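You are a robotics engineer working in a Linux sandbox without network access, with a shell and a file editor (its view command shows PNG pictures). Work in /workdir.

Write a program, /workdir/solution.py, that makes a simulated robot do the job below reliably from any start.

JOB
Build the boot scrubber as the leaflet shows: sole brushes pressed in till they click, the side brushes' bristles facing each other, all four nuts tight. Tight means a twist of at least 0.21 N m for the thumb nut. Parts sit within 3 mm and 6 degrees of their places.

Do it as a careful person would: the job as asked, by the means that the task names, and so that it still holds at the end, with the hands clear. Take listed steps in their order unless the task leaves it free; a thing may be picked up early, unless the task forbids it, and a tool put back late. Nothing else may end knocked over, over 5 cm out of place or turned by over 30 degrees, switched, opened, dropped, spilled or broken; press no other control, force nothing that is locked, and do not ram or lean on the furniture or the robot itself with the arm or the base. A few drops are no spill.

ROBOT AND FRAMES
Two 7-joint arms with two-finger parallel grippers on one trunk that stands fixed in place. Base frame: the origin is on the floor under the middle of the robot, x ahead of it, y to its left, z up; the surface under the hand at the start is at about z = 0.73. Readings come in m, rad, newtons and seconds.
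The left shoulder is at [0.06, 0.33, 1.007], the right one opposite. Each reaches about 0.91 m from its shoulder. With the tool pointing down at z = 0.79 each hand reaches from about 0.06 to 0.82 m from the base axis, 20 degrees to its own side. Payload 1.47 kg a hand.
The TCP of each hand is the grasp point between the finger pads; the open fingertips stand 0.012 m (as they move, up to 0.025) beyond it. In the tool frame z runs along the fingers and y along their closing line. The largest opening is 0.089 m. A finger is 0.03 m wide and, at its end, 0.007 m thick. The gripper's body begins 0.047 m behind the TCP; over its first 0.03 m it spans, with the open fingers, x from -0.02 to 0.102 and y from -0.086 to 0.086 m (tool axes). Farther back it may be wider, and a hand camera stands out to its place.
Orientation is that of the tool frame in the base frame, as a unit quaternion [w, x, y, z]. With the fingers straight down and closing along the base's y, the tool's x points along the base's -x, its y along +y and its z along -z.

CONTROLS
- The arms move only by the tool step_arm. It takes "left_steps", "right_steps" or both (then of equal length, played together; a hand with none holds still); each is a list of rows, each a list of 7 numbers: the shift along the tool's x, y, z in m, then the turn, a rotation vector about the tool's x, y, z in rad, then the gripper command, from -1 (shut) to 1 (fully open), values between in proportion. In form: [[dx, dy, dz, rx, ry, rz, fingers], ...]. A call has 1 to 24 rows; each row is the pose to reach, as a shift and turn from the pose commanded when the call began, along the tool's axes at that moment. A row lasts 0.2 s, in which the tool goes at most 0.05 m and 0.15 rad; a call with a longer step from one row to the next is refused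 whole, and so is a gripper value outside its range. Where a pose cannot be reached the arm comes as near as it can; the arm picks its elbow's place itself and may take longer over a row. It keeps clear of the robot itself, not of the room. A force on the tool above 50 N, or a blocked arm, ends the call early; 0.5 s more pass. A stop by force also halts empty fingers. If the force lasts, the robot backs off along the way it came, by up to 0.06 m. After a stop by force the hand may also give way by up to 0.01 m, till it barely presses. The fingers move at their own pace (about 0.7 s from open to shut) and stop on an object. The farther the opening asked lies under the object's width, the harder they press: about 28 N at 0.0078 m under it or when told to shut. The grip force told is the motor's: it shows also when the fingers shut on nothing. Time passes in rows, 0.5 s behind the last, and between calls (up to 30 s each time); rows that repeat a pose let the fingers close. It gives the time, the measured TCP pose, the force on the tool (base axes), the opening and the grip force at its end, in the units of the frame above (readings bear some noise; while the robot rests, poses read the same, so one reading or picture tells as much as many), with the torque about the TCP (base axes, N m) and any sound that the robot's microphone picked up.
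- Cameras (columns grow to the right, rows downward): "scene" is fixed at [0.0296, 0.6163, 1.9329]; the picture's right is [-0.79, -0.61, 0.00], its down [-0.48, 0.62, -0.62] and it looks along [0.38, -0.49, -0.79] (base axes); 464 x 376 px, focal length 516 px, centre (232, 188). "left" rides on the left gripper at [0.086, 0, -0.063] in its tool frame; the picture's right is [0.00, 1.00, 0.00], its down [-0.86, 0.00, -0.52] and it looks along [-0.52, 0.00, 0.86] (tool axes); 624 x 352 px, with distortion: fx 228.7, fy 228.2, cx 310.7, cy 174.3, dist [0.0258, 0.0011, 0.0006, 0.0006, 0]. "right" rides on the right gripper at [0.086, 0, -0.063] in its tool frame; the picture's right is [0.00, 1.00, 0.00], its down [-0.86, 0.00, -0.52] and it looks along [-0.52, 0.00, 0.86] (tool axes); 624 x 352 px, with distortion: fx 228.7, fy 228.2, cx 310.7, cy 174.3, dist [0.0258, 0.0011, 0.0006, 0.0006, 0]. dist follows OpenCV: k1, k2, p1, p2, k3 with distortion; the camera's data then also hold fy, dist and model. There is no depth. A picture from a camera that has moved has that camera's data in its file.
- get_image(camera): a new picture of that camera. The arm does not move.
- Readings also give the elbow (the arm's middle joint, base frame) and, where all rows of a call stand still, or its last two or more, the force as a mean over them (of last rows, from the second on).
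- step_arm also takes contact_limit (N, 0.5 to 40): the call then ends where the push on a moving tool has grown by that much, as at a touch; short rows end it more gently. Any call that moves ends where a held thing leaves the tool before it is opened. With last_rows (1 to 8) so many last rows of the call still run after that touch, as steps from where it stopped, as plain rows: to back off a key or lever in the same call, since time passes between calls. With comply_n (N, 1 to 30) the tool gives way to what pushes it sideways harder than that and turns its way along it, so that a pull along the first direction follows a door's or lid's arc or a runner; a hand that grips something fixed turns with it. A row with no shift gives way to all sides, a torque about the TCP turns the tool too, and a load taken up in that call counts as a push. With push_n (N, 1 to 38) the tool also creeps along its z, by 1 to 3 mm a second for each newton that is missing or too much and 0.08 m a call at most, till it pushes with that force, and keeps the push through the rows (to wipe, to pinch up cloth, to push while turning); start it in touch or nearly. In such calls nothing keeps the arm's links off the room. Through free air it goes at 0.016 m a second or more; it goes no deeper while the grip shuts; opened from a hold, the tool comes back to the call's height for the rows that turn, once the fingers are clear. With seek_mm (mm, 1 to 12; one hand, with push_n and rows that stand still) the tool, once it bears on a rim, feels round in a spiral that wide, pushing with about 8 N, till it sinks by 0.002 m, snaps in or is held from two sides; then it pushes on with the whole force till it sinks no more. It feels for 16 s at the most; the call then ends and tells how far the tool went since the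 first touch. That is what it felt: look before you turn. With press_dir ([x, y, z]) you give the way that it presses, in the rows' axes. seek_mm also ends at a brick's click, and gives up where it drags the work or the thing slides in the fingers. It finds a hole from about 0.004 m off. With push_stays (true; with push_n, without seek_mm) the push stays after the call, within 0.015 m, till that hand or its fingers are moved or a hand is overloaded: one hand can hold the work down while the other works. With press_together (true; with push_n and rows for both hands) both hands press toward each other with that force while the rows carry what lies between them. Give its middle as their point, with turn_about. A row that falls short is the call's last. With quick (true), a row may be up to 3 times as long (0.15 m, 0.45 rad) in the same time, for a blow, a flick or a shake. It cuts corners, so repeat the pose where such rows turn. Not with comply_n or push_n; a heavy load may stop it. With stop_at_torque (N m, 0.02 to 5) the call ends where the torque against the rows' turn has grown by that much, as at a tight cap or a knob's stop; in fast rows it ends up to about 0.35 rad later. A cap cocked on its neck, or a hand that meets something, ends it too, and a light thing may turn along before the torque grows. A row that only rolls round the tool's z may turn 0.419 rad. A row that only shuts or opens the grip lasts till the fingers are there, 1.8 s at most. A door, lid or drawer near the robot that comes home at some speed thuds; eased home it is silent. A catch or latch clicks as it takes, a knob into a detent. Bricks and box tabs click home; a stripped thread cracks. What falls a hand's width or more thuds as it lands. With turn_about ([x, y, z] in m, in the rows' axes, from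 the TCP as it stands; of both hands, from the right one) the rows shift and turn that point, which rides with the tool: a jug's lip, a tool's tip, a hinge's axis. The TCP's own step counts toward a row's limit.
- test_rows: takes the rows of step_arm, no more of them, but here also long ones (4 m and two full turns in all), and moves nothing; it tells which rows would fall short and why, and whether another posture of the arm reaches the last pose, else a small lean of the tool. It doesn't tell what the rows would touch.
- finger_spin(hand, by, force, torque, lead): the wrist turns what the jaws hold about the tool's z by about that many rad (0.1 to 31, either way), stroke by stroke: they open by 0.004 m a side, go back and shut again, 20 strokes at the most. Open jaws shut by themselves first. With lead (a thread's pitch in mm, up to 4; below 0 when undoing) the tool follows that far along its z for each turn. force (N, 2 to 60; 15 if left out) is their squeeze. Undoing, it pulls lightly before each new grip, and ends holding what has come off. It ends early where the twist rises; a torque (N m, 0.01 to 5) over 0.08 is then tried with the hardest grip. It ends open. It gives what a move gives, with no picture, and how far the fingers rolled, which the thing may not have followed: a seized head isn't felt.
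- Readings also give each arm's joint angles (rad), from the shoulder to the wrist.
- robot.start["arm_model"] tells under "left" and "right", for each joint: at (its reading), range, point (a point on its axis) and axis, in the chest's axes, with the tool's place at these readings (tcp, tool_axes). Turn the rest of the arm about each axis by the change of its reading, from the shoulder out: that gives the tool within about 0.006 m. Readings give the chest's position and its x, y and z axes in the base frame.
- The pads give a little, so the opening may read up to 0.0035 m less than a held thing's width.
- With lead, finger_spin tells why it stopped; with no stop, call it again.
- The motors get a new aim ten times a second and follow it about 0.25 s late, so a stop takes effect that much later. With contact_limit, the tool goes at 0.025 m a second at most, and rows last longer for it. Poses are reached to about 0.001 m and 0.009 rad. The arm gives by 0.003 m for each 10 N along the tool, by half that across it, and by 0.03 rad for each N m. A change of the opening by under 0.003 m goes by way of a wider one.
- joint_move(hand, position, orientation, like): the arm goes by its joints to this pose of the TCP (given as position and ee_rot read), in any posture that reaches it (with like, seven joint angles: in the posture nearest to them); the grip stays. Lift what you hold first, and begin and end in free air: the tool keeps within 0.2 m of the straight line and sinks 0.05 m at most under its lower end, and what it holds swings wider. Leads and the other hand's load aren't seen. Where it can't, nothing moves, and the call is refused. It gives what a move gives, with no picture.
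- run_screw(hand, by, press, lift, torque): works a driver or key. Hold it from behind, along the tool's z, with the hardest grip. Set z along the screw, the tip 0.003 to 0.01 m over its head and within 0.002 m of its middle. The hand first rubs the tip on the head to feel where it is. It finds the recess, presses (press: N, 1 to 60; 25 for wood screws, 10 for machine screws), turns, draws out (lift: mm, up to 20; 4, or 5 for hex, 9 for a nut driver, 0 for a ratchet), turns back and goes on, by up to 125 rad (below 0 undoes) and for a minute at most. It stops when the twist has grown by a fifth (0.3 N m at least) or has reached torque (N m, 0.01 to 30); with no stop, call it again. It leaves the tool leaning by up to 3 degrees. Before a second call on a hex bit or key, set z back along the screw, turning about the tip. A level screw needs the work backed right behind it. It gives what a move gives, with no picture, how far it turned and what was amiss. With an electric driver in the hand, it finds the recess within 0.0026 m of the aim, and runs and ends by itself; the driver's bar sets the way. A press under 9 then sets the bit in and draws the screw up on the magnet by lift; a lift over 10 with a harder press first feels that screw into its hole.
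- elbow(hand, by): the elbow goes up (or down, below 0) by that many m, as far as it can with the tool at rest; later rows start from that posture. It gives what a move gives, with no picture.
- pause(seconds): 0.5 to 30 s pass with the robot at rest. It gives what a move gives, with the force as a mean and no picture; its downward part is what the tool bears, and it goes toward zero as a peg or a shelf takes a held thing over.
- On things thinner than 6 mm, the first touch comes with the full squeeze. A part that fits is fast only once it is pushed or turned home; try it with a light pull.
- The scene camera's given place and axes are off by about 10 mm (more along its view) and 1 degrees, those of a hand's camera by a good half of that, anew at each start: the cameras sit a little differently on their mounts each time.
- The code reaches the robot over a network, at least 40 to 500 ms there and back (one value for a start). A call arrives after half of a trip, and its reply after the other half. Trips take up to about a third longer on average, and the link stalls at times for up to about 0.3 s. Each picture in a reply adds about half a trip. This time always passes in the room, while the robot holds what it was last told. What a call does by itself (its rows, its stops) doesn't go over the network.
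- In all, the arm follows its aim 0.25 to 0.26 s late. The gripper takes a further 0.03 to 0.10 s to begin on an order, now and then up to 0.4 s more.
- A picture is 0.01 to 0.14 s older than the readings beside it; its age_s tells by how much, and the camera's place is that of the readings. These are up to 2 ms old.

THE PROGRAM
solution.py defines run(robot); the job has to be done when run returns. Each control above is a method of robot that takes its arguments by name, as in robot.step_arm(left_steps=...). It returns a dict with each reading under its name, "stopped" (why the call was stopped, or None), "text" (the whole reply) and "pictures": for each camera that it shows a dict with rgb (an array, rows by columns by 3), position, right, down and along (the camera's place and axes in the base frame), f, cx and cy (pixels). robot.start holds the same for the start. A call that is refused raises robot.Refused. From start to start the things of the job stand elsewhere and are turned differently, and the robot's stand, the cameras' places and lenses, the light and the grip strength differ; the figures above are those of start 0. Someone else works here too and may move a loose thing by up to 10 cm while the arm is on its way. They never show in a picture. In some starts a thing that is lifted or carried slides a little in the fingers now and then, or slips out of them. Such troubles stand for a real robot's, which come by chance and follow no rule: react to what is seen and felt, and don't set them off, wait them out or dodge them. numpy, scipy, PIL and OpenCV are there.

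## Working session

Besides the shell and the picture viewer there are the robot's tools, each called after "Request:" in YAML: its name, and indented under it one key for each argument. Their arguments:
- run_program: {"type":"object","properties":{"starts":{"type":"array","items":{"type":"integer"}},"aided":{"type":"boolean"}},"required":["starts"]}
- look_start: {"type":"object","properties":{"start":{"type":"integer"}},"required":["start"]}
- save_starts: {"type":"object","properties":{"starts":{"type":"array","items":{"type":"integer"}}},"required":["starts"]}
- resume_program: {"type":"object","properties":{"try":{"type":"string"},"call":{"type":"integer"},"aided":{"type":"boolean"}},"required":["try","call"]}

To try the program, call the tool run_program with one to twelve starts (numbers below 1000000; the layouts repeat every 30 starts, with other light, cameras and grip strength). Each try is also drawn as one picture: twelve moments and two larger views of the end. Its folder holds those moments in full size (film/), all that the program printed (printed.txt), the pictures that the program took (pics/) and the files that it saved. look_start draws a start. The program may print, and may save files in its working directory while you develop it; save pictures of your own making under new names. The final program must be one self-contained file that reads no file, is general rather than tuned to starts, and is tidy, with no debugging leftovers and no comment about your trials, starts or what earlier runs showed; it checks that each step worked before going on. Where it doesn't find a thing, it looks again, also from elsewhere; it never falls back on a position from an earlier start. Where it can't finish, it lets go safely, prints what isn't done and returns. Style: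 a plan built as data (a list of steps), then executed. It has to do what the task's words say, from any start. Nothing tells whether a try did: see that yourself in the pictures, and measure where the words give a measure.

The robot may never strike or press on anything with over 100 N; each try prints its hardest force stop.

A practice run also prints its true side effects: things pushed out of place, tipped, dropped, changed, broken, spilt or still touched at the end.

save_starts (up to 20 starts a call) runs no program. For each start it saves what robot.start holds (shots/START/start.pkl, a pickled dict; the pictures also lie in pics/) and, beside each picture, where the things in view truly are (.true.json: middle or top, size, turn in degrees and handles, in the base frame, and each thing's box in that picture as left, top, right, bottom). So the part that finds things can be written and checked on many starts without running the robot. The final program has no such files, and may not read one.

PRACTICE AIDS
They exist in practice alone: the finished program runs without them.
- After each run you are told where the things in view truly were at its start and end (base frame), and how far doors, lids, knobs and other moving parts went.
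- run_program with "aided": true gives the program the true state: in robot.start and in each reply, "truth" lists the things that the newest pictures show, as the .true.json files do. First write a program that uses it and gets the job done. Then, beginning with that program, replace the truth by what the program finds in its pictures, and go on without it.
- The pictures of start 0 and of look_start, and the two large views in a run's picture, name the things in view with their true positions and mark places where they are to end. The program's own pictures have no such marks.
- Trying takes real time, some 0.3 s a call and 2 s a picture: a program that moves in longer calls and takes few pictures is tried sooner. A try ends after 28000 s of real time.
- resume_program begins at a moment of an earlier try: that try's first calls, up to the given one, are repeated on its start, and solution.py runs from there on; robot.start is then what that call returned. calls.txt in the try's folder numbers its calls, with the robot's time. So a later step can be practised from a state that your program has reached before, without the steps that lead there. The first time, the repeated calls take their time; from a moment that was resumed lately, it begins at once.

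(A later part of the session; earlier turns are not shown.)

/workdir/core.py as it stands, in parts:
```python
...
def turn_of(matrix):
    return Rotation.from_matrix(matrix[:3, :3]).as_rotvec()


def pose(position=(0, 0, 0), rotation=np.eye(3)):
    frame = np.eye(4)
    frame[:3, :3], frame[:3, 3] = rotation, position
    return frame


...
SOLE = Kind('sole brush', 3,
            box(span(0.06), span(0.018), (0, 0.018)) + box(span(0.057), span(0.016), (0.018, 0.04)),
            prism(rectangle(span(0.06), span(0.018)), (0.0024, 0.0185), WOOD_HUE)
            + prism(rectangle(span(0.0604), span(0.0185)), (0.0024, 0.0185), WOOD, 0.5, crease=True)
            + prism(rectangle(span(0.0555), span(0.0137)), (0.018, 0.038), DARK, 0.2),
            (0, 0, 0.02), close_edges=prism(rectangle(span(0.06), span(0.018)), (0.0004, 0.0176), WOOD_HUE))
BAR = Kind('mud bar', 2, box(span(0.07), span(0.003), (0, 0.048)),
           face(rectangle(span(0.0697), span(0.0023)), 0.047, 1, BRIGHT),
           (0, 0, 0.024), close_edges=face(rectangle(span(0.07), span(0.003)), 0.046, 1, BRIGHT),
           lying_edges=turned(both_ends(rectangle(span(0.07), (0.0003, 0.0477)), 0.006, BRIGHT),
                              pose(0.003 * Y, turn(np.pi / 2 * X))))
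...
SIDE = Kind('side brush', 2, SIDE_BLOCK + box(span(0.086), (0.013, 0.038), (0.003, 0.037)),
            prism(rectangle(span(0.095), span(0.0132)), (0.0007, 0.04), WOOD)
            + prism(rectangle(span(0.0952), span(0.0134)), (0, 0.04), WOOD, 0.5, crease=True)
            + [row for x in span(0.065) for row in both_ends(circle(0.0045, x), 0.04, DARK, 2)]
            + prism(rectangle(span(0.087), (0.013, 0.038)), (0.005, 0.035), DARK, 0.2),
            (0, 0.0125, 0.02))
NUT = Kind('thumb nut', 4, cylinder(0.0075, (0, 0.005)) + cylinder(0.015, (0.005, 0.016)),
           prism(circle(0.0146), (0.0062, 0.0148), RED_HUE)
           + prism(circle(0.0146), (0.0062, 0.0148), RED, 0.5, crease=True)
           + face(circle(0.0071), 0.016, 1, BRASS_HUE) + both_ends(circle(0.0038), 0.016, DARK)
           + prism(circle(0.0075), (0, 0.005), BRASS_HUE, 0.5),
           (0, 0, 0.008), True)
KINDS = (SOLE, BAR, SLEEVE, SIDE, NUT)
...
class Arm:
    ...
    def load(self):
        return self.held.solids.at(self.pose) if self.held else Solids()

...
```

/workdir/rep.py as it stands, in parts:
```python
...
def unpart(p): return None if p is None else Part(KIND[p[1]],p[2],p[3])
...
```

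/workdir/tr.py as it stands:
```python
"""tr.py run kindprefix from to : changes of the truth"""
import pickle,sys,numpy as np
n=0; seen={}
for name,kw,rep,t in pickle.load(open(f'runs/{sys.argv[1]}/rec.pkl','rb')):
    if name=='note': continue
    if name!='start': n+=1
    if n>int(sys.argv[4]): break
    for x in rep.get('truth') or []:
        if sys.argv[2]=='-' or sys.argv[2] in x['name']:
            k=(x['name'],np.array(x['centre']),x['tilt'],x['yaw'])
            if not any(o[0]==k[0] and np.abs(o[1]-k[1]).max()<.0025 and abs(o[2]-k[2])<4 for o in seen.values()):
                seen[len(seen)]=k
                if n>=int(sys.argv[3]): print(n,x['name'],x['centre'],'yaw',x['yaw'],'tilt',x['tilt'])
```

```bash
cd /workdir; python dump.py 013_start59 112 118 | cut -c1-150; echo; python dump.py 013_start59 177 196 | cut -c1-150; python tr.py 013_start59 bar 100 340; echo;  python dump.py 013_start6 112 126 | cut -c1-150; python tr.py 013_start6 bar 100 300
```

```text
112 step_ r 278.9 [ 408.6 -304.6  792.4] F [ 0.1 -0.2 -1. ] g29.4 {'contact_limit': 6} 
113 step_ r 279.9 [ 409.1 -304.6  792.6] F [1.7 0.7 0. ] g5.9  
    <take  
    >insert  
    >bring  
114 step_ r 283.1 [ 408.9 -305.4  793.2] F [ 3.1 -0.6 -2.7] g5.9 {'contact_limit': 8} stopped in row 1 (right hand): TOUCH
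    !bring the right hand met something on its way 
    !insert the right hand met something on its way 
    >take_stock  
    >set_aside  
    >bring  
115 step_ r 294.5 [ 362.2 -138.   805.1] F [-0.8 -0.1 -1.8] g5.9 {'contact_limit': 8} 
116 step_ r 301.2 [344.   -3.3 806.3] F [ 0.1  0.3 -2.6] g5.9 {'contact_limit': 8} 
117 elbow r 302.1 [344.   -3.7 806.2] F [ 0.6 -0.2 -3.2] g5.9 {'by': 0.2} right hand out of reach, approached as far as the arm can: row 1
118 step_ r 303.1 [344.   -3.7 806.2] F [ 0.3 -0.2 -2.3] g5.9 {'contact_limit': 3} 
    <bring  

177 step_ r 429.3 [341.2  -3.5 793.5] F [0.8 0.6 0.5] g6.1  
    <take  
    >insert  
    >bring  
178 step_ r 439.5 [460.3 -26.  863.4] F [ 0.5  0.2 -2.5] g6.1 {'contact_limit': 8} 
179 step_ r 446.1 [584.8 -36.1 855.7] F [-0.5  1.1  0.4] g6.1 {'contact_limit': 8} 
180 step_ r 449.7 [634.5  -7.9 835.5] F [-0.3  0.2 -1. ] g6.1 {'contact_limit': 8} 
181 elbow r 450.7 [634.9  -6.6 835.1] F [-0.4  1.3 -2.1] g6.1 {'by': 0.2} right hand out of reach, approached as far as the arm can: row 1
182 step_ r 451.7 [634.9  -6.6 835.1] F [-0.8  1.9 -2.1] g6.1 {'contact_limit': 3} 
    <bring  
    >regard  
183 pic right
    <regard  held [-0.2  0.  51.4] 0.83
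184 step_ r 453.6 [635.2  -4.4 837.1] F [-0.1 -0.6 -2.4] g6.1 {'contact_limit': 3} 
185 step_ r 455.2 [634.8  -5.  829.1] F [-0.2  0.4 -3.2] g6.1 {'contact_limit': 3} 
    >nudge_in  
186 step_ r 456.0 [635.6  -4.3 829.4] F [ 1.  -1.6 -2.9] g6.1 {'contact_limit': 3} 
187 step_ r 457.9 [635.4  -4.5 823.6] F [-0.4 -1.8 -3.7] g6.1 {'contact_limit': 3} stopped in row 6 (right hand): TOUCH
188 step_ r 458.9 [635.3  -4.3 826.9] F [-0.1 -1.5 -3.3] g6.1  
189 step_ r 459.7 [635.2  -4.5 826.7] F [-0.8 -3.1 -1.9] g6.1 {'contact_limit': 3} 
190 step_ r 460.9 [635.3  -4.5 825.8] F [ 0.6 -2.5 -2.6] g6.1 {'contact_limit': 3} stopped in row 3 (right hand): TOUCH
191 step_ r 461.7 [635.7  -4.5 828.5] F [-0.1 -2.4 -3.3] g6.1  
192 step_ r 462.8 [634.3  -4.3 828.8] F [ 0.5 -2.9 -2.8] g6.1 {'contact_limit': 3} 
193 step_ r 464.2 [634.2  -4.6 827.8] F [ 0.7 -1.4 -3.9] g6.1 {'contact_limit': 3} stopped in row 4 (right hand): TOUCH
194 step_ r 465.0 [633.9  -4.9 831.7] F [ 0.4 -2.4 -2.1] g6.1  
195 step_ r 466.5 [634.2  -4.8 830. ] F [ 1.1 -0.5 -3.1] g6.1 {'contact_limit': 3} stopped in row 2 (right hand): TOUCH
196 step_ r 467.8 [634.1  -4.5 828.6] F [-0.1 -0.7 -3. ] g6.1 {'contact_limit': 3} stopped in row 3 (right hand): TOUCH
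115 mud bar [0.362, -0.138, 0.778] yaw -90.0 tilt 0
116 mud bar [0.344, -0.004, 0.78] yaw -90.0 tilt 0
119 mud bar [0.342, -0.004, 0.766] yaw -90.0 tilt 0
153 mud bar [0.441, -0.242, 0.792] yaw 0.0 tilt 0
154 mud bar [0.427, -0.167, 0.881] yaw 86.0 tilt 0
155 mud bar [0.412, -0.09, 0.81] yaw 90.0 tilt 0
156 mud bar [0.397, -0.008, 0.807] yaw 90.0 tilt 0
157 mud bar [0.396, -0.004, 0.807] yaw 90.0 tilt 0
162 mud bar [0.395, -0.005, 0.802] yaw 90.0 tilt 0
164 mud bar [0.394, -0.006, 0.786] yaw 90.0 tilt 0
165 mud bar [0.395, -0.006, 0.789] yaw 90.0 tilt 0
167 mud bar [0.396, -0.005, 0.776] yaw 90.0 tilt 0
178 mud bar [0.46, -0.026, 0.824] yaw -157.0 tilt 1
179 mud bar [0.585, -0.036, 0.816] yaw 110.0 tilt 0
180 mud bar [0.634, -0.008, 0.796] yaw 90.0 tilt 1
184 mud bar [0.635, -0.004, 0.797] yaw 90.0 tilt 1
185 mud bar [0.635, -0.004, 0.789] yaw 90.0 tilt 0
187 mud bar [0.635, -0.004, 0.784] yaw 90.0 tilt 1
194 mud bar [0.634, -0.004, 0.792] yaw 90.0 tilt 1
244 mud bar [0.634, -0.004, 0.778] yaw 90.0 tilt 0
253 mud bar [0.635, -0.004, 0.781] yaw 90.0 tilt 0
329 mud bar [0.466, -0.004, 0.816] yaw 90.0 tilt 1
330 mud bar [0.338, -0.005, 0.766] yaw 90.0 tilt 1

112 step_ r 350.9 [ 360.5 -404.5  793.9] F [-0.3 -0.5  0. ] g6.1  
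    <take  
    >insert  
    >bring  
113 step_ r 362.1 [ 375.2 -259.5  820. ] F [ 0.1 -0.1 -3.4] g6.1 {'contact_limit': 8} 
114 step_ r 369.7 [ 344.8 -104.2  835.4] F [ 0.6  0.  -3. ] g6.1 {'contact_limit': 8} 
115 elbow r 370.9 [ 344.9 -104.5  835.4] F [-0.1 -0.1 -2.8] g6.1 {'by': 0.2} right hand out of reach, approached as far as the arm can: row 1
116 step_ r 372.3 [ 344.9 -104.5  835.4] F [ 0.6 -0.1 -2.2] g6.1 {'contact_limit': 3} 
    <bring  
    >regard  
117 pic right
    <regard  held [ 0.8  0.  51.9] 0.58
118 step_ r 374.2 [ 344.9 -104.5  835.4] F [-0.3  0.1 -2.8] g6.1 {'contact_limit': 3} 
119 step_ r 376.0 [ 344.8 -103.9  831.4] F [ 0.5 -0.6 -3.3] g6.1 {'contact_limit': 3} 
    >nudge_in  
120 step_ r 377.2 [ 345.5 -104.2  831.3] F [-0.6 -1.1 -2.5] g6.1 {'contact_limit': 3} 
121 step_ r 379.1 [ 345.  -104.2  828.9] F [-0.2  0.1 -2.7] g6.1 {'contact_limit': 3} stopped in row 5 (right hand): TOUCH
122 step_ r 380.5 [ 345.  -104.4  831.6] F [-0.5  0.3 -3.6] g6.1  
123 step_ r 381.7 [ 345.5 -104.2  831.2] F [-1.7 -0.1 -4.2] g6.1 {'contact_limit': 3} 
124 step_ r 385.8 [ 345.3 -104.   815.3] F [-0.4 -0.5 -3.4] g6.1 {'contact_limit': 3} stopped in row 15 (right hand): TOUCH
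125 step_ r 386.9 [ 345.4 -104.1  818.4] F [ 0.4 -0.3 -2.5] g6.1  
126 step_ r 388.3 [ 345.3 -103.7  818.4] F [ 0.7 -1.2 -2.7] g6.1 {'contact_limit': 3} 
113 mud bar [0.375, -0.26, 0.781] yaw -90.0 tilt 0
114 mud bar [0.345, -0.104, 0.796] yaw -90.0 tilt 0
119 mud bar [0.345, -0.104, 0.792] yaw -90.0 tilt 0
124 mud bar [0.345, -0.104, 0.776] yaw -90.0 tilt 0
125 mud bar [0.345, -0.105, 0.779] yaw -90.0 tilt 0
149 mud bar [0.345, -0.104, 0.782] yaw -90.0 tilt 1
164 mud bar [0.345, -0.104, 0.785] yaw -90.0 tilt 0
263 mud bar [0.335, -0.087, 0.797] yaw -90.0 tilt 0
264 mud bar [0.324, -0.068, 0.777] yaw -86.0 tilt 0
265 mud bar [0.307, -0.056, 0.797] yaw 8.0 tilt 0
266 mud bar [0.291, -0.046, 0.767] yaw 90.0 tilt 0
```

```bash
cd /workdir; cat > ni.py <<'E'
"""per insertion: calls, heights of stalls"""
from rep import *
import sys
for f in sorted(glob.glob(f'runs/{sys.argv[1]}_*')):
    n=0; out=[]; on=None
    for name,kw,rep,t in pickle.load(open(f+'/rec.pkl','rb')):
        if name=='note':
            if kw[0] in('>nudge_in','>seek_in'):
                a=kw[1][0]; goal=kw[1][1]; p=unpart(kw[2]['arms'][a=='right']['held']); on=[]; n0=n
            if kw[0][1:] in('nudge_in','seek_in') and kw[0][0]!='>':
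                if len(on)>(2 if p.kind in(SOLE,NUT) else 1): out.append('%s@%d %s%s'%(p.kind.name[:3],n0,','.join(on[:12]),'..%d'%len(on) if len(on)>12 else ''))
                on=None
            continue
        if name!='start': n+=1
        if on is not None and (rep['stopped'] or 'push_n' in kw):
            w,x,y,z=rep[a+'_ee_rot']; T=pose(rep[a+'_position'],Rotation.from_quat([x,y,z,w]).as_matrix()); on.append(('p' if 'push_n' in kw else '')+'%.0f'%(1e3*((T@p.pose)[2,3]-goal[2,3])))
    print(f[9:],' | '.join(out))
E
python ni.py 013; python dump.py 013_start57 262 290 | cut -c1-130; python tr.py 013_start57 side 255 300
```

```text
start13 mud@117 19,-0 | sle@158 85,p5,0 | sle@176 85,p5,0 | sle@224 66,p-0 | sid@277 54,1
start15 
start16 mud@120 18,-0 | sle@160 85,p5,0 | sle@238 98,p19,-0 | sle@265 85,p5,-0 | sid@289 40,40,43,40,25,27,30,30,28,29,32,31..24 | sid@363 39,-0
start23 mud@173 18,19,18,19,19,19,5 | sle@209 58,p-0 | sle@227 30,p-1 | sle@250 98,p19,-0 | sle@272 99,p19,14,p-1 | sid@295 53,54,53,39,39,39,39,41,43,43,-1 | sid@379 58,44,45,45,46,48,48,47,50,43,45,44..28
start32 mud@113 19,13,4 | sle@157 85,p4,-0 | sle@176 84,p5,-0 | sle@198 85,p5,0 | sle@223 85,p4,-0 | sid@246 39,28,31,-0
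start34 mud@115 19,19,19,8 | mud@142 22,3 | sle@164 85,p5,0 | sle@185 89,p9,4 | sle@207 99,p19,-0 | sle@232 85,p4,-0 | sid@258 38,-0
start40 sle@187 85,p5,0 | sle@206 85,p5,-0 | sle@227 85,p5,-0 | sid@274 39,1
start52 sle@155 85,p5,0 | sle@174 85,p5,0 | sle@198 85,p5,-0 | sle@224 85,p5,-0
start55 
start57 mud@117 19,-0 | sle@158 85,p4,-0 | sle@176 85,p5,-0 | sle@197 85,p5,0 | sle@216 85,p5,0 | sid@263 54,54,54,49,52,48,53,47,51,49,43,44..28 | sid@336 44,43,41,41,41,43,47,40,43,40,43,40..28
start59 mud@162 11,0 | mud@185 20,22,24,27,25,28,26,27,31,28,27,28..25 | mud@258 19,13,12,14,14,17,13,13,12,13,13,15..25 | mud@369 18,10,1 | sle@392 86,p6,0 | sle@410 38,p-0 | sle@497 85,p5,1 | sle@523 99,p19,-0 | sid@550 53,49,40,0 | sid@580 39,39,40,39,40,39,40,42,41,7
start6 mud@119 25,11,11,11,14,11,13,11,11,12,14,11..25 | mud@192 11,11,12,11,14,12,11,14,12,12,11,11..23 | mud@333 19,0 | sle@435 98,p22,1 | sle@499 66,p-0
262 step_ r 703.1 [462.1 -33.5 904.3] F [-0.1 -0.9 -2.1] g51.5 {'contact_limit': 3} 
263 step_ r 704.5 [462.7 -33.3 899.8] F [ 0.5 -0.9 -1.6] g51.5 {'contact_limit': 3} 
    >nudge_in  
264 step_ r 705.3 [461.7 -34.4 899.6] F [ 0.2 -0.1 -1.5] g51.5 {'contact_limit': 3} 
265 step_ r 707.7 [461.8 -34.5 892.6] F [-0.5  0.3  0.5] g51.5 {'contact_limit': 3} stopped in row 9 (right hand): TOUCH
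266 step_ r 708.7 [462.1 -33.9 895.1] F [ 0.2  0.4 -0.8] g51.5  
267 step_ r 709.5 [462.1 -33.9 895.5] F [ 0.7 -0.1 -1.5] g51.5 {'contact_limit': 3} 
268 step_ r 711.3 [462.1 -34.7 892.6] F [ 0.8 -0.5 -0.3] g51.5 {'contact_limit': 3} stopped in row 6 (right hand): TOUCH
269 step_ r 712.3 [461.  -34.1 895.1] F [ 0.7  0.2 -1.7] g51.5  
270 step_ r 713.1 [462.  -34.7 895.6] F [ 0.1  0.1 -1.5] g51.5 {'contact_limit': 3} 
271 step_ r 714.9 [463.1 -34.3 892.2] F [ 0.  -0.6  1. ] g51.5 {'contact_limit': 3} stopped in row 6 (right hand): TOUCH
272 step_ r 715.9 [461.7 -35.5 895.3] F [ 1.4 -0.1 -1.4] g51.5  
273 step_ r 716.9 [462.7 -33.6 895.6] F [ 0.8 -0.6 -1.3] g51.5 {'contact_limit': 3} 
274 step_ r 719.0 [463.4 -33.4 887.4] F [ 0.6 -0.4 -1.6] g51.5 {'contact_limit': 3} stopped in row 8 (right hand): TOUCH
275 step_ r 720.0 [463.4 -33.5 890.8] F [ 2.  -1.2 -2. ] g51.5  
276 step_ r 721.0 [463.4 -33.8 890.9] F [ 4.  -2.2 -1.8] g51.5 {'contact_limit': 3} 
277 step_ r 722.1 [463.3 -33.5 890.7] F [ 1.6 -1.9 -2.8] g51.5 {'contact_limit': 3} stopped in row 3 (right hand): TOUCH
278 step_ r 723.0 [461.9 -32.6 894.3] F [ 0.2 -1.  -2.3] g51.5  
279 step_ r 724.0 [462.9 -34.8 894.1] F [-0.3  0.3 -1. ] g51.5 {'contact_limit': 3} 
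280 step_ r 726.1 [463.4 -34.3 887. ] F [ 1.8  1.1 -2.8] g50.7 {'contact_limit': 3} stopped in row 8 (right hand): TOUCH
281 step_ r 726.9 [463.4 -34.1 891.1] F [ 0.9  2.  -2.5] g50.7  
282 step_ r 728.2 [463.3 -34.5 891.5] F [ 0.   1.  -0.4] g50.7 {'contact_limit': 3} stopped in row 2 (right hand): TOUCH
283 step_ r 730.0 [463.2 -34.6 885.9] F [ 0.2  0.9 -0.3] g50.7 {'contact_limit': 3} stopped in row 6 (right hand): TOUCH
284 step_ r 731.0 [463.6 -34.4 889.4] F [ 1.4  1.6 -1.7] g50.7  
285 step_ r 732.4 [463.7 -34.2 889.6] F [ 0.4  1.3 -1.2] g50.7 {'contact_limit': 3} stopped in row 3 (right hand): TOUCH
286 step_ r 733.8 [463.3 -34.5 887.4] F [ 3.3  1.3 -3.2] g50.7 {'contact_limit': 3} stopped in row 4 (right hand): TOUCH
287 step_ r 734.8 [463.6 -34.7 890.8] F [ 3.4  2.1 -1.5] g50.7  
288 step_ r 735.6 [463.5 -34.7 890.8] F [ 3.3  2.6 -1.8] g50.7 {'contact_limit': 3} 
289 step_ r 738.1 [463.5 -34.5 881.7] F [ 1.5  1.9 -2.2] g50.7 {'contact_limit': 3} stopped in row 10 (right hand): TOUCH
290 step_ r 738.9 [463.2 -34.3 884.7] F [ 2.9  1.6 -3.3] g50.7  
257 side brush [0.555, -0.171, 0.784] yaw 22.0 tilt 3
258 side brush [0.464, -0.034, 0.883] yaw 90.0 tilt 0
263 side brush [0.463, -0.033, 0.878] yaw 90.0 tilt 0
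265 side brush [0.462, -0.034, 0.871] yaw 89.0 tilt 0
266 side brush [0.463, -0.034, 0.874] yaw 89.0 tilt 0
274 side brush [0.464, -0.034, 0.866] yaw 90.0 tilt 0
289 side brush [0.464, -0.034, 0.86] yaw 89.0 tilt 0
290 side brush [0.464, -0.034, 0.863] yaw 89.0 tilt 0
295 side brush [0.464, -0.034, 0.857] yaw 89.0 tilt 0
```

```bash
cd /workdir; grep -n "def lower" -A32 src_v1/s6_work.py; cat > ni1.py <<'E'
from rep import *
import sys
for f in sorted(glob.glob(f'runs/01[01]_*')):
    n=0; out=[]; on=None
    try: log=pickle.load(open(f+'/rec.pkl','rb'))
    except Exception: continue
    for name,kw,rep,t in log:
        if name=='note':
            if kw[0]=='>lower':
                a=[x for x in kw[1] if isinstance(x,str)][0]; goal=[x for x in kw[1] if isinstance(x,np.ndarray)][0]; p=unpart(kw[2]['arms'][a=='right']['held']); on=[]; n0=n
            if kw[0][1:]=='lower' and kw[0][0]!='>':
                if p.kind in(BAR,SIDE): out.append('%s@%d %s'%(p.kind.name[:3],n0,','.join(on[:12])))
                on=None
            continue
        if name!='start': n+=1
        if on is not None and (rep.get('stopped') or 'push_n' in kw):
            w,x,y,z=rep[a+'_ee_rot']; T=pose(rep[a+'_position'],Rotation.from_quat([x,y,z,w]).as_matrix()); on.append(('p' if 'push_n' in kw else '')+'%.0f'%(1e3*((T@p.pose)[2,3]-goal[2,3])))
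    print(f[5:],' | '.join(out))
E
python ni1.py
```

```text
249:    def lower(self, arm, kind, goal, rim):
250-        """Lines the held part up with its goal and lowers it. Tells whether it went in."""
251-        def height():
252-            return (arm.pose @ arm.held.pose)[2, 3] - goal[2, 3]
253-
254-        if arm.line(arm.exact(arm.tool_for(goal, rim + 0.002)), step=0.0015, touch=3):
255-            arm.line(shifted(arm.aim, (rim - 0.0035 - height()) * Z), step=0.001, touch=2.5)
256-        if height() > rim - 0.0013 and kind in (SOLE, SLEEVE, NUT):
257-            arm.press(20 if kind is SOLE else 6, seek=3)
258-        if height() < rim - 0.0013 and kind is NUT:
259-            return True
260-        if height() < rim - 0.0013 and kind is SOLE:
261-            arm.press(20)
262-            if not arm.heard_click:
263-                arm.press(28)
264-        last = rim + 0.001
265-        while 0.001 < height() < last - 0.0025 and kind is not SOLE:
266-            last = height()
267-            arm.line(shifted(arm.aim, -(last + 0.002) * Z), step=0.005, touch=4)
268-            arm.aim = arm.pose.copy()
269-        if arm.heard_click if kind is SOLE else height() < rim / 2:
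270-            return True
271-        arm.line(shifted(arm.aim, max(rim + 0.006 - height(), 0.003) * Z), step=0.003)
272-        return False
273-
274-    def insert(self, arm, step, goal):
275-        goal, rim = inverse(self.station) @ goal, step.rise - step.proud
276-        self.bring(arm, self.station @ goal, rim)
277-        self.follow_station([self.regard(arm)])
278-        arm.line(arm.tool_for(self.station @ goal, rim + 0.006), step=0.002, touch=3)
279-        for nudge in NUDGES if step.kind in (BAR, SIDE) else NUDGES[:2]:
280-            if self.lower(arm, step.kind, self.station @ shifted(goal, nudge), rim):
281-                return self.let_go(arm)
011_start11 mud@106 -0 | mud@124 18,-0 | sid@274 0 | sid@293 54 | sid@296 40,40 | sid@301 52,40,40 | sid@306 -0
011_start13 mud@137 4,4
011_start14 mud@106 -0 | mud@124 0 | sid@226 53 | sid@229 -0 | sid@247 40,39 | sid@252 -0
011_start15 mud@139 19 | mud@142 18,0 | mud@160 0
011_start16 mud@167 18,-0 | mud@185 19 | mud@188 18,1
011_start18 
011_start19 mud@135 0 | mud@153 0
011_start21 mud@108 18,-0 | mud@126 -0 | sid@220 57 | sid@222 52,45,45 | sid@227 5,5 | sid@246 
011_start23 mud@200  | mud@218 0 | sid@364 40,40 | sid@369 39,-1 | sid@388 39,39 | sid@393 53 | sid@396 39,39 | sid@401 52,40,39 | sid@406 38,37 | sid@411 22,1,2
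011_start25 mud@106 18,-0 | mud@124 18 | sid@221  | sid@239 -0
011_start28 mud@162 0 | mud@180 -0 | sid@277 -0 | sid@297 -0
011_start6 mud@139 19 | mud@142  | mud@160 19 | mud@163  | sid@264 0 | sid@282 -0
```

```bash
cd /workdir; cat > ni2.py <<'E'
from rep import *
import sys
rows=[]
for f in sorted(glob.glob(f'runs/{sys.argv[1]}_*')):
    n=0; on=None; hist=[]
    for name,kw,rep,t in pickle.load(open(f+'/rec.pkl','rb')):
        if name=='note':
            if kw[0] in('>nudge_in','>seek_in'):
                a=kw[1][0]; goal=kw[1][1]; p=unpart(kw[2]['arms'][a=='right']['held']); on=[]; n0=n; S=kw[2]['station']
                out=[]
                for r in hist[-3:]:
                    w,x,y,z=r[a+'_ee_rot']; T=pose(r[a+'_position'],Rotation.from_quat([x,y,z,w]).as_matrix()); P=T@p.pose
                    out.append(np.r_[(P[:2,3]-goal[:2,3])*1e3,turn_of(P[:3,:3]@goal[:3,:3].T)*1e3,(r['aim'][:2,3]-T[:2,3])*1e3])
            if kw[0][1:] in('nudge_in','seek_in') and kw[0][0]=='<' and kw[1] and on:
                r=on[-1]; w,x,y,z=r[a+'_ee_rot']; T=pose(r[a+'_position'],Rotation.from_quat([x,y,z,w]).as_matrix()); P=T@p.pose
                rows.append((p.kind.name,out,np.r_[(P[:2,3]-goal[:2,3])@goal[:2,:2]*1e3,turn_of(P[:3,:3]@goal[:3,:3].T)[2]*1e3])); on=None
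            continue
        if name!='start': n+=1
        if name=='step_arm': hist.append(rep)
        if on is not None: on.append(rep)
for k in range(3): print('step',k,'rms [x y rx ry rz lagx lagy]',np.sqrt(np.mean([r[1][k]**2 for r in rows],0)))
print('corr of lags',np.corrcoef([r[1][1][5] for r in rows],[r[1][2][5] for r in rows])[0,1],np.corrcoef([r[1][1][6] for r in rows],[r[1][2][6] for r in rows])[0,1])
for kind in KINDS:
    E=np.array([r[2] for r in rows if r[0]==kind.name]); print(kind.name,len(E),'seated offset in part axes: mean',E.mean(0),'sd',E.std(0),'max',abs(E).max(0))
E
python ni2.py 013
```

```text
step 0 rms [x y rx ry rz lagx lagy] [0.6516 0.9548 2.0515 2.1404 3.0966 0.5601 0.491 ]
step 1 rms [x y rx ry rz lagx lagy] [0.5496 0.533  2.0803 2.1921 2.7846 0.5366 0.5244]
step 2 rms [x y rx ry rz lagx lagy] [0.5835 0.6282 2.4535 2.5696 3.2066 0.4218 0.4902]
corr of lags 0.2678634632768551 0.2507176652374131
sole brush 35 seated offset in part axes: mean [-0.5654  0.1459 -0.7238] sd [0.5753 0.3225 4.1754] max [ 2.0252  0.7651 19.3304]
mud bar 21 seated offset in part axes: mean [-0.1589  0.0246  0.2691] sd [0.5263 0.4134 1.8596] max [1.3643 0.8007 3.5084]
sleeve 40 seated offset in part axes: mean [-0.3278  0.0684 -1.659 ] sd [0.5696 0.5127 5.2947] max [ 1.9615  1.2921 18.439 ]
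side brush 20 seated offset in part axes: mean [0.0123 0.0985 0.504 ] sd [0.497  0.5012 2.4792] max [1.2139 1.0752 5.1285]
thumb nut 40 seated offset in part axes: mean [-0.8823  0.0969 -7.4328] sd [ 0.6491  0.6529 26.7396] max [ 2.8998  1.2645 89.3295]
```

```bash
cd /workdir; ls; wc src/*; cat src/s3_arm.py
```

```text
ba0.py
build.py
cal0.pkl
cal0.py
cl.py
col0.py
core.py
dump.py
e1.py
e2.py
e3.py
e4.py
ed.py
fake.py
geo.py
hd.py
ins.py
lib0.py
lib1.py
mk_hand.py
mont.py
ni.py
ni1.py
ni2.py
off.py
pic.py
pics
pv.py
rep.py
runs
sb.py
shots
show.py
slips.py
solution.py
src
src_v1
src_v2
stalls.py
start0
t1.py
t10.py
t11.py
t5.py
t6.py
t7.py
t8.py
t9.py
t_cal.py
t_cover.py
t_grip.py
t_hand.py
t_leaf.py
t_leaf2.py
t_leaf3.py
t_off.py
t_parts.py
t_plan.py
t_reg.py
t_route.py
t_seat.py
t_side.py
t_top.py
t_top2.py
t_z.py
tr.py
truth.py
v
    26    215   1463 src/dev_collect.py
     4     12    130 src/dev_nospin.py
     7     37    276 src/dev_onespin.py
    64    368   3305 src/dev_rec.py
     1      6     43 src/dev_short.py
    47    364   2670 src/dev_topple.py
   379   1968  15831 src/s1_geometry.py
   253   1562  12985 src/s2_vision.py
   203   1127  10048 src/s3_arm.py
   240   1391  11187 src/s4_parts.py
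   313   2039  16232 src/s5_plan.py
   522   2911  26337 src/s6_work.py
  2059  12000 100507 total


# --------------------------------------------------------------------------------- the arms

class Chain:
    """The kinematics of one arm, which is kept with its elbow straight up as far as may be."""

    SWIVEL = 2  # the joint that takes the elbow aside

    def __init__(self, model, chest):
        self.home, self.limits = np.array(model['at']), np.array(model['range'])
        self.points, self.axes = carry(chest, model['point']), unit(np.array(model['axis']) @ chest[:3, :3].T)
        self.tool = chest @ pose(model['tcp'], Rotation.from_matrix(np.transpose(model['tool_axes'])).as_matrix())
        self.shoulder = self.points[0]

    def forward(self, angles):
        """The tool's pose, and a point on each joint's axis with its direction."""
        rotation, shift, points, axes = np.eye(3), np.zeros(3), [], []
        for point, axis, change in zip(self.points, self.axes, angles - self.home):
            points.append(rotation @ point + shift)
            axes.append(rotation @ axis)
            rotation = rotation @ turn(axis * change)
            shift = points[-1] - rotation @ point
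        return pose(shift, rotation) @ self.tool, np.array(points), np.array(axes)

    def forearm(self, angles):
        """Points from the elbow to the wrist."""
        _, joints, _ = self.forward(angles)
        return np.linspace(joints[3], joints[5], 9)

    def wrist(self, target):
        flange = carry(target, -0.247 * Z)
        outward = flange - self.shoulder
        return flange - 0.076 * unit(outward - target[:3, 2] * (outward @ target[:3, 2]))

    def stretch(self, target):
        return length(self.wrist(target) - self.shoulder)

    def room(self, angles):
        return np.minimum(angles - self.limits[:, 0], self.limits[:, 1] - angles).min()

    def approach(self, angles, target, may_swivel):
        """The posture in which the least motion of the joints brings the tool to a pose, or None."""
        for _ in range(40):
            frame, points, axes = self.forward(angles)
            error = np.r_[target[:3, 3] - frame[:3, 3], 0.3 * turn_of(target[:3, :3] @ frame[:3, :3].T)]
            if length(error) < 2e-4:
                return angles
            jacobian = np.r_[np.cross(axes, frame[:3, 3] - points).T, 0.3 * axes.T]
            jacobian[:, self.SWIVEL] *= may_swivel
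            step = jacobian.T @ np.linalg.solve(jacobian @ jacobian.T + 1e-4 * np.eye(6), error)
            angles = angles + step * min(1, 0.5 / np.abs(step[:6]).max())
        return None

    def solve(self, target, margin=0.04):
        """Joint angles for a pose of the tool, or None if it is out of comfortable reach."""
        if not 0.13 < self.stretch(target) < 0.642:
            return None
        outward = self.wrist(target) - self.shoulder
        bearing = np.arctan2(outward[1], outward[0]) * self.axes[0, 2]
        angles = self.approach(np.array([bearing, 0.2, 0, 1.9, 0, 1.0, 0]), target, may_swivel=False)
        if angles is None:
            return None
        angles[6] = (angles[6] + np.pi) % (2 * np.pi) - np.pi
        return angles if self.room(angles) > margin and angles[3] > 0.6 and angles[5] > 0.15 else None


class Arm:
    """One arm with its gripper and camera. `aim` is the commanded pose, `pose` the measured one."""

    def __init__(self, robot, name):
        start = robot.start
        self.robot, self.name, self.side = robot, name, 1 if name == 'left' else -1
        self.chain = Chain(start['arm_model'][name], pose(start['chest position'], np.transpose(start['chest axes'])))
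        self.mount, self.bias, self.gain = CAMERA.copy(), np.zeros(6), np.ones(3, np.float32)
        self.rest = pose([0.30, self.side * 0.36, 1.22], downward(self.side * np.pi / 2))
        self.opening, self.heard_click = OPEN, False
        self.held, self.move = None, None  # the part in the tool's frame, and the move that took it
        self.read(start)
        self.aim = self.pose.copy()

    def read(self, reply):
        w, x, y, z = reply[self.name + '_ee_rot']
        self.pose = pose(reply[self.name + '_position'], Rotation.from_quat([x, y, z, w]).as_matrix())
        self.force = np.array(reply[self.name + '_contact_force'])
        self.torque = np.array(reply[self.name + '_ft_torque'])
        self.angles = np.array(reply[self.name + '_joint angles'])
        self.gap = reply[self.name + '_finger_gap']

    def call(self, control, **arguments):
        """Runs a control and returns why it was stopped, or ''."""
        try:
            reply = getattr(self.robot, control)(**arguments)
        except self.robot.Refused as refusal:
            raise Refusal(f'{control} was refused: {refusal}')
        self.read(reply)
        self.heard_click |= any(word in line for line in reply['text'].splitlines() if line.startswith('heard')
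                                for word in ('snap', 'click'))
        stopped = reply['stopped'] or ''
        if 'left the tool' in stopped:
            self.aim = self.pose.copy()
            raise Setback(f'the part slipped from the {self.name} hand')
        return stopped

    def rows(self, targets, **options):
        steps = [inverse(self.aim) @ target for target in targets]
        grip = float(np.clip(2 * self.opening / OPEN - 1, -1, 1))
        rows = [[*step[:3, 3].tolist(), *turn_of(step).tolist(), grip] for step in steps]
        return self.call('step_arm', **{self.name + '_steps': rows}, **options)

    def line(self, target, step=0.03, settle=0, touch=None):
        """Moves straight to a pose. With `touch` it stops at that force; tells whether it arrived."""
        start, move = self.aim, inverse(self.aim) @ target
        count = int(np.ceil(max(min(length(move[:3, 3]) / step, 24 - settle), length(turn_of(move)) / 0.12, 1)))
        targets = [between(start, target, (k + 1) / count) for k in range(count)] + [target] * settle
        stopped = self.rows(targets, **({'contact_limit': touch} if touch else {}))
        if not stopped:
            self.aim = target
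        elif "on the row's line" in stopped:
            way = target[:3, 3] - start[:3, 3]
            share = (self.pose[:3, 3] - start[:3, 3]) @ way / max(way @ way, 1e-12)
            self.aim = between(start, target, np.clip(share, 0, 1))
        else:
            self.aim = self.pose.copy()
            if not touch:
                raise Setback(f'the {self.name} arm was stopped: {stopped}')
        return not stopped

    def follow(self, targets, touch):
        """Passes through a list of poses, unless it meets something with that force."""
        for first in range(0, len(targets), 24):
            stretch = targets[first:first + 24]
            stopped = self.rows(stretch, contact_limit=touch)
            self.aim = self.pose.copy() if stopped else stretch[-1]
            if stopped:
                raise Setback(f'the {self.name} hand met something on its way')
            if length(self.pose[:3, 3] - self.aim[:3, 3]) > 0.006 or length(turn_of(inverse(self.pose) @ self.aim)) > 0.06:
                raise Setback(f'the {self.name} hand fell short on its way')

    def sink(self, depth):
        """Goes gently down till it touches, by `depth` at most."""
        count = int(np.ceil(max(depth, 0.001) / 0.03))
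        for _ in range(count):
            if not self.line(shifted(self.aim, -depth / count * Z), step=0.00125, touch=3):
                return

    def swing(self, target, angles):
        """Goes to a pose by the joints. Tells whether the robot found a way there."""
        x, y, z, w = Rotation.from_matrix(target[:3, :3]).as_quat().tolist()
        try:
            stopped = self.call('joint_move', hand=self.name, position=target[:3, 3].tolist(),
                                orientation=[w, x, y, z], like=angles.tolist())
        except Refusal:
            return False
        self.aim = self.pose.copy() if stopped else target
        if stopped:
            raise Setback(f'the {self.name} arm was stopped: {stopped}')
        return True

    def raise_elbow(self):
        if abs(self.angles[Chain.SWIVEL]) > 0.25:
            with contextlib.suppress(Refusal):
                self.call('elbow', hand=self.name, by=0.2)

    def grip(self, opening):
        self.opening = min(opening, OPEN)
        if self.rows([self.aim]):
            self.aim = self.pose.copy()

    def exact(self, target):
        """The aim that brings the tool to a nearby pose, given how it lags behind its present aim."""
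        lag = np.r_[self.aim[:3, 3] - self.pose[:3, 3], turn_of(self.aim[:3, :3] @ self.pose[:3, :3].T)]
        return twisted(target, np.clip(lag, -0.003, 0.003), target[:3, 3])

    def press(self, force, seek=None):
        """Pushes straight down; with `seek` it first feels round for a hole that many mm away."""
        self.rows([self.aim] * 3, push_n=force, press_dir=(-self.aim[2, :3]).tolist(),
                  **({'seek_mm': seek} if seek else {}))
        self.aim = self.pose.copy()

    def holds(self):
        return -0.0045 < self.gap - self.move.grasp.width < 0.002

    def height_over(self, goal):
        return (self.pose @ self.held.pose)[2, 3] - goal[2, 3]

    def tool_for(self, goal, height):
        """The tool's pose that holds the part at some height over a goal."""
        return shifted(goal, height * Z) @ inverse(self.held.pose)

    def solids(self):
        """The hand and the arm's links, where they stand now."""
        _, joints, _ = self.chain.forward(self.angles)
        links = [beam(a, b, unit(np.cross(b - a, Z + 0.01)), 0.11, 0.11) for a, b in (joints[[0, 3]], joints[[3, 5]])]
        return (fingers(self.gap) + HAND).at(self.pose) + bundle(links)

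    def load(self):
        return self.held.solids.at(self.pose) if self.held else Solids()

    def outline(self):
        """Points on the hand and on what it holds, in the tool's frame."""
        points = [HAND_SKIN, finger_skin(self.gap)[::3]]
        return np.concatenate(points + ([carry(self.held.pose, self.held.kind.skin[::2])] if self.held else []))
```

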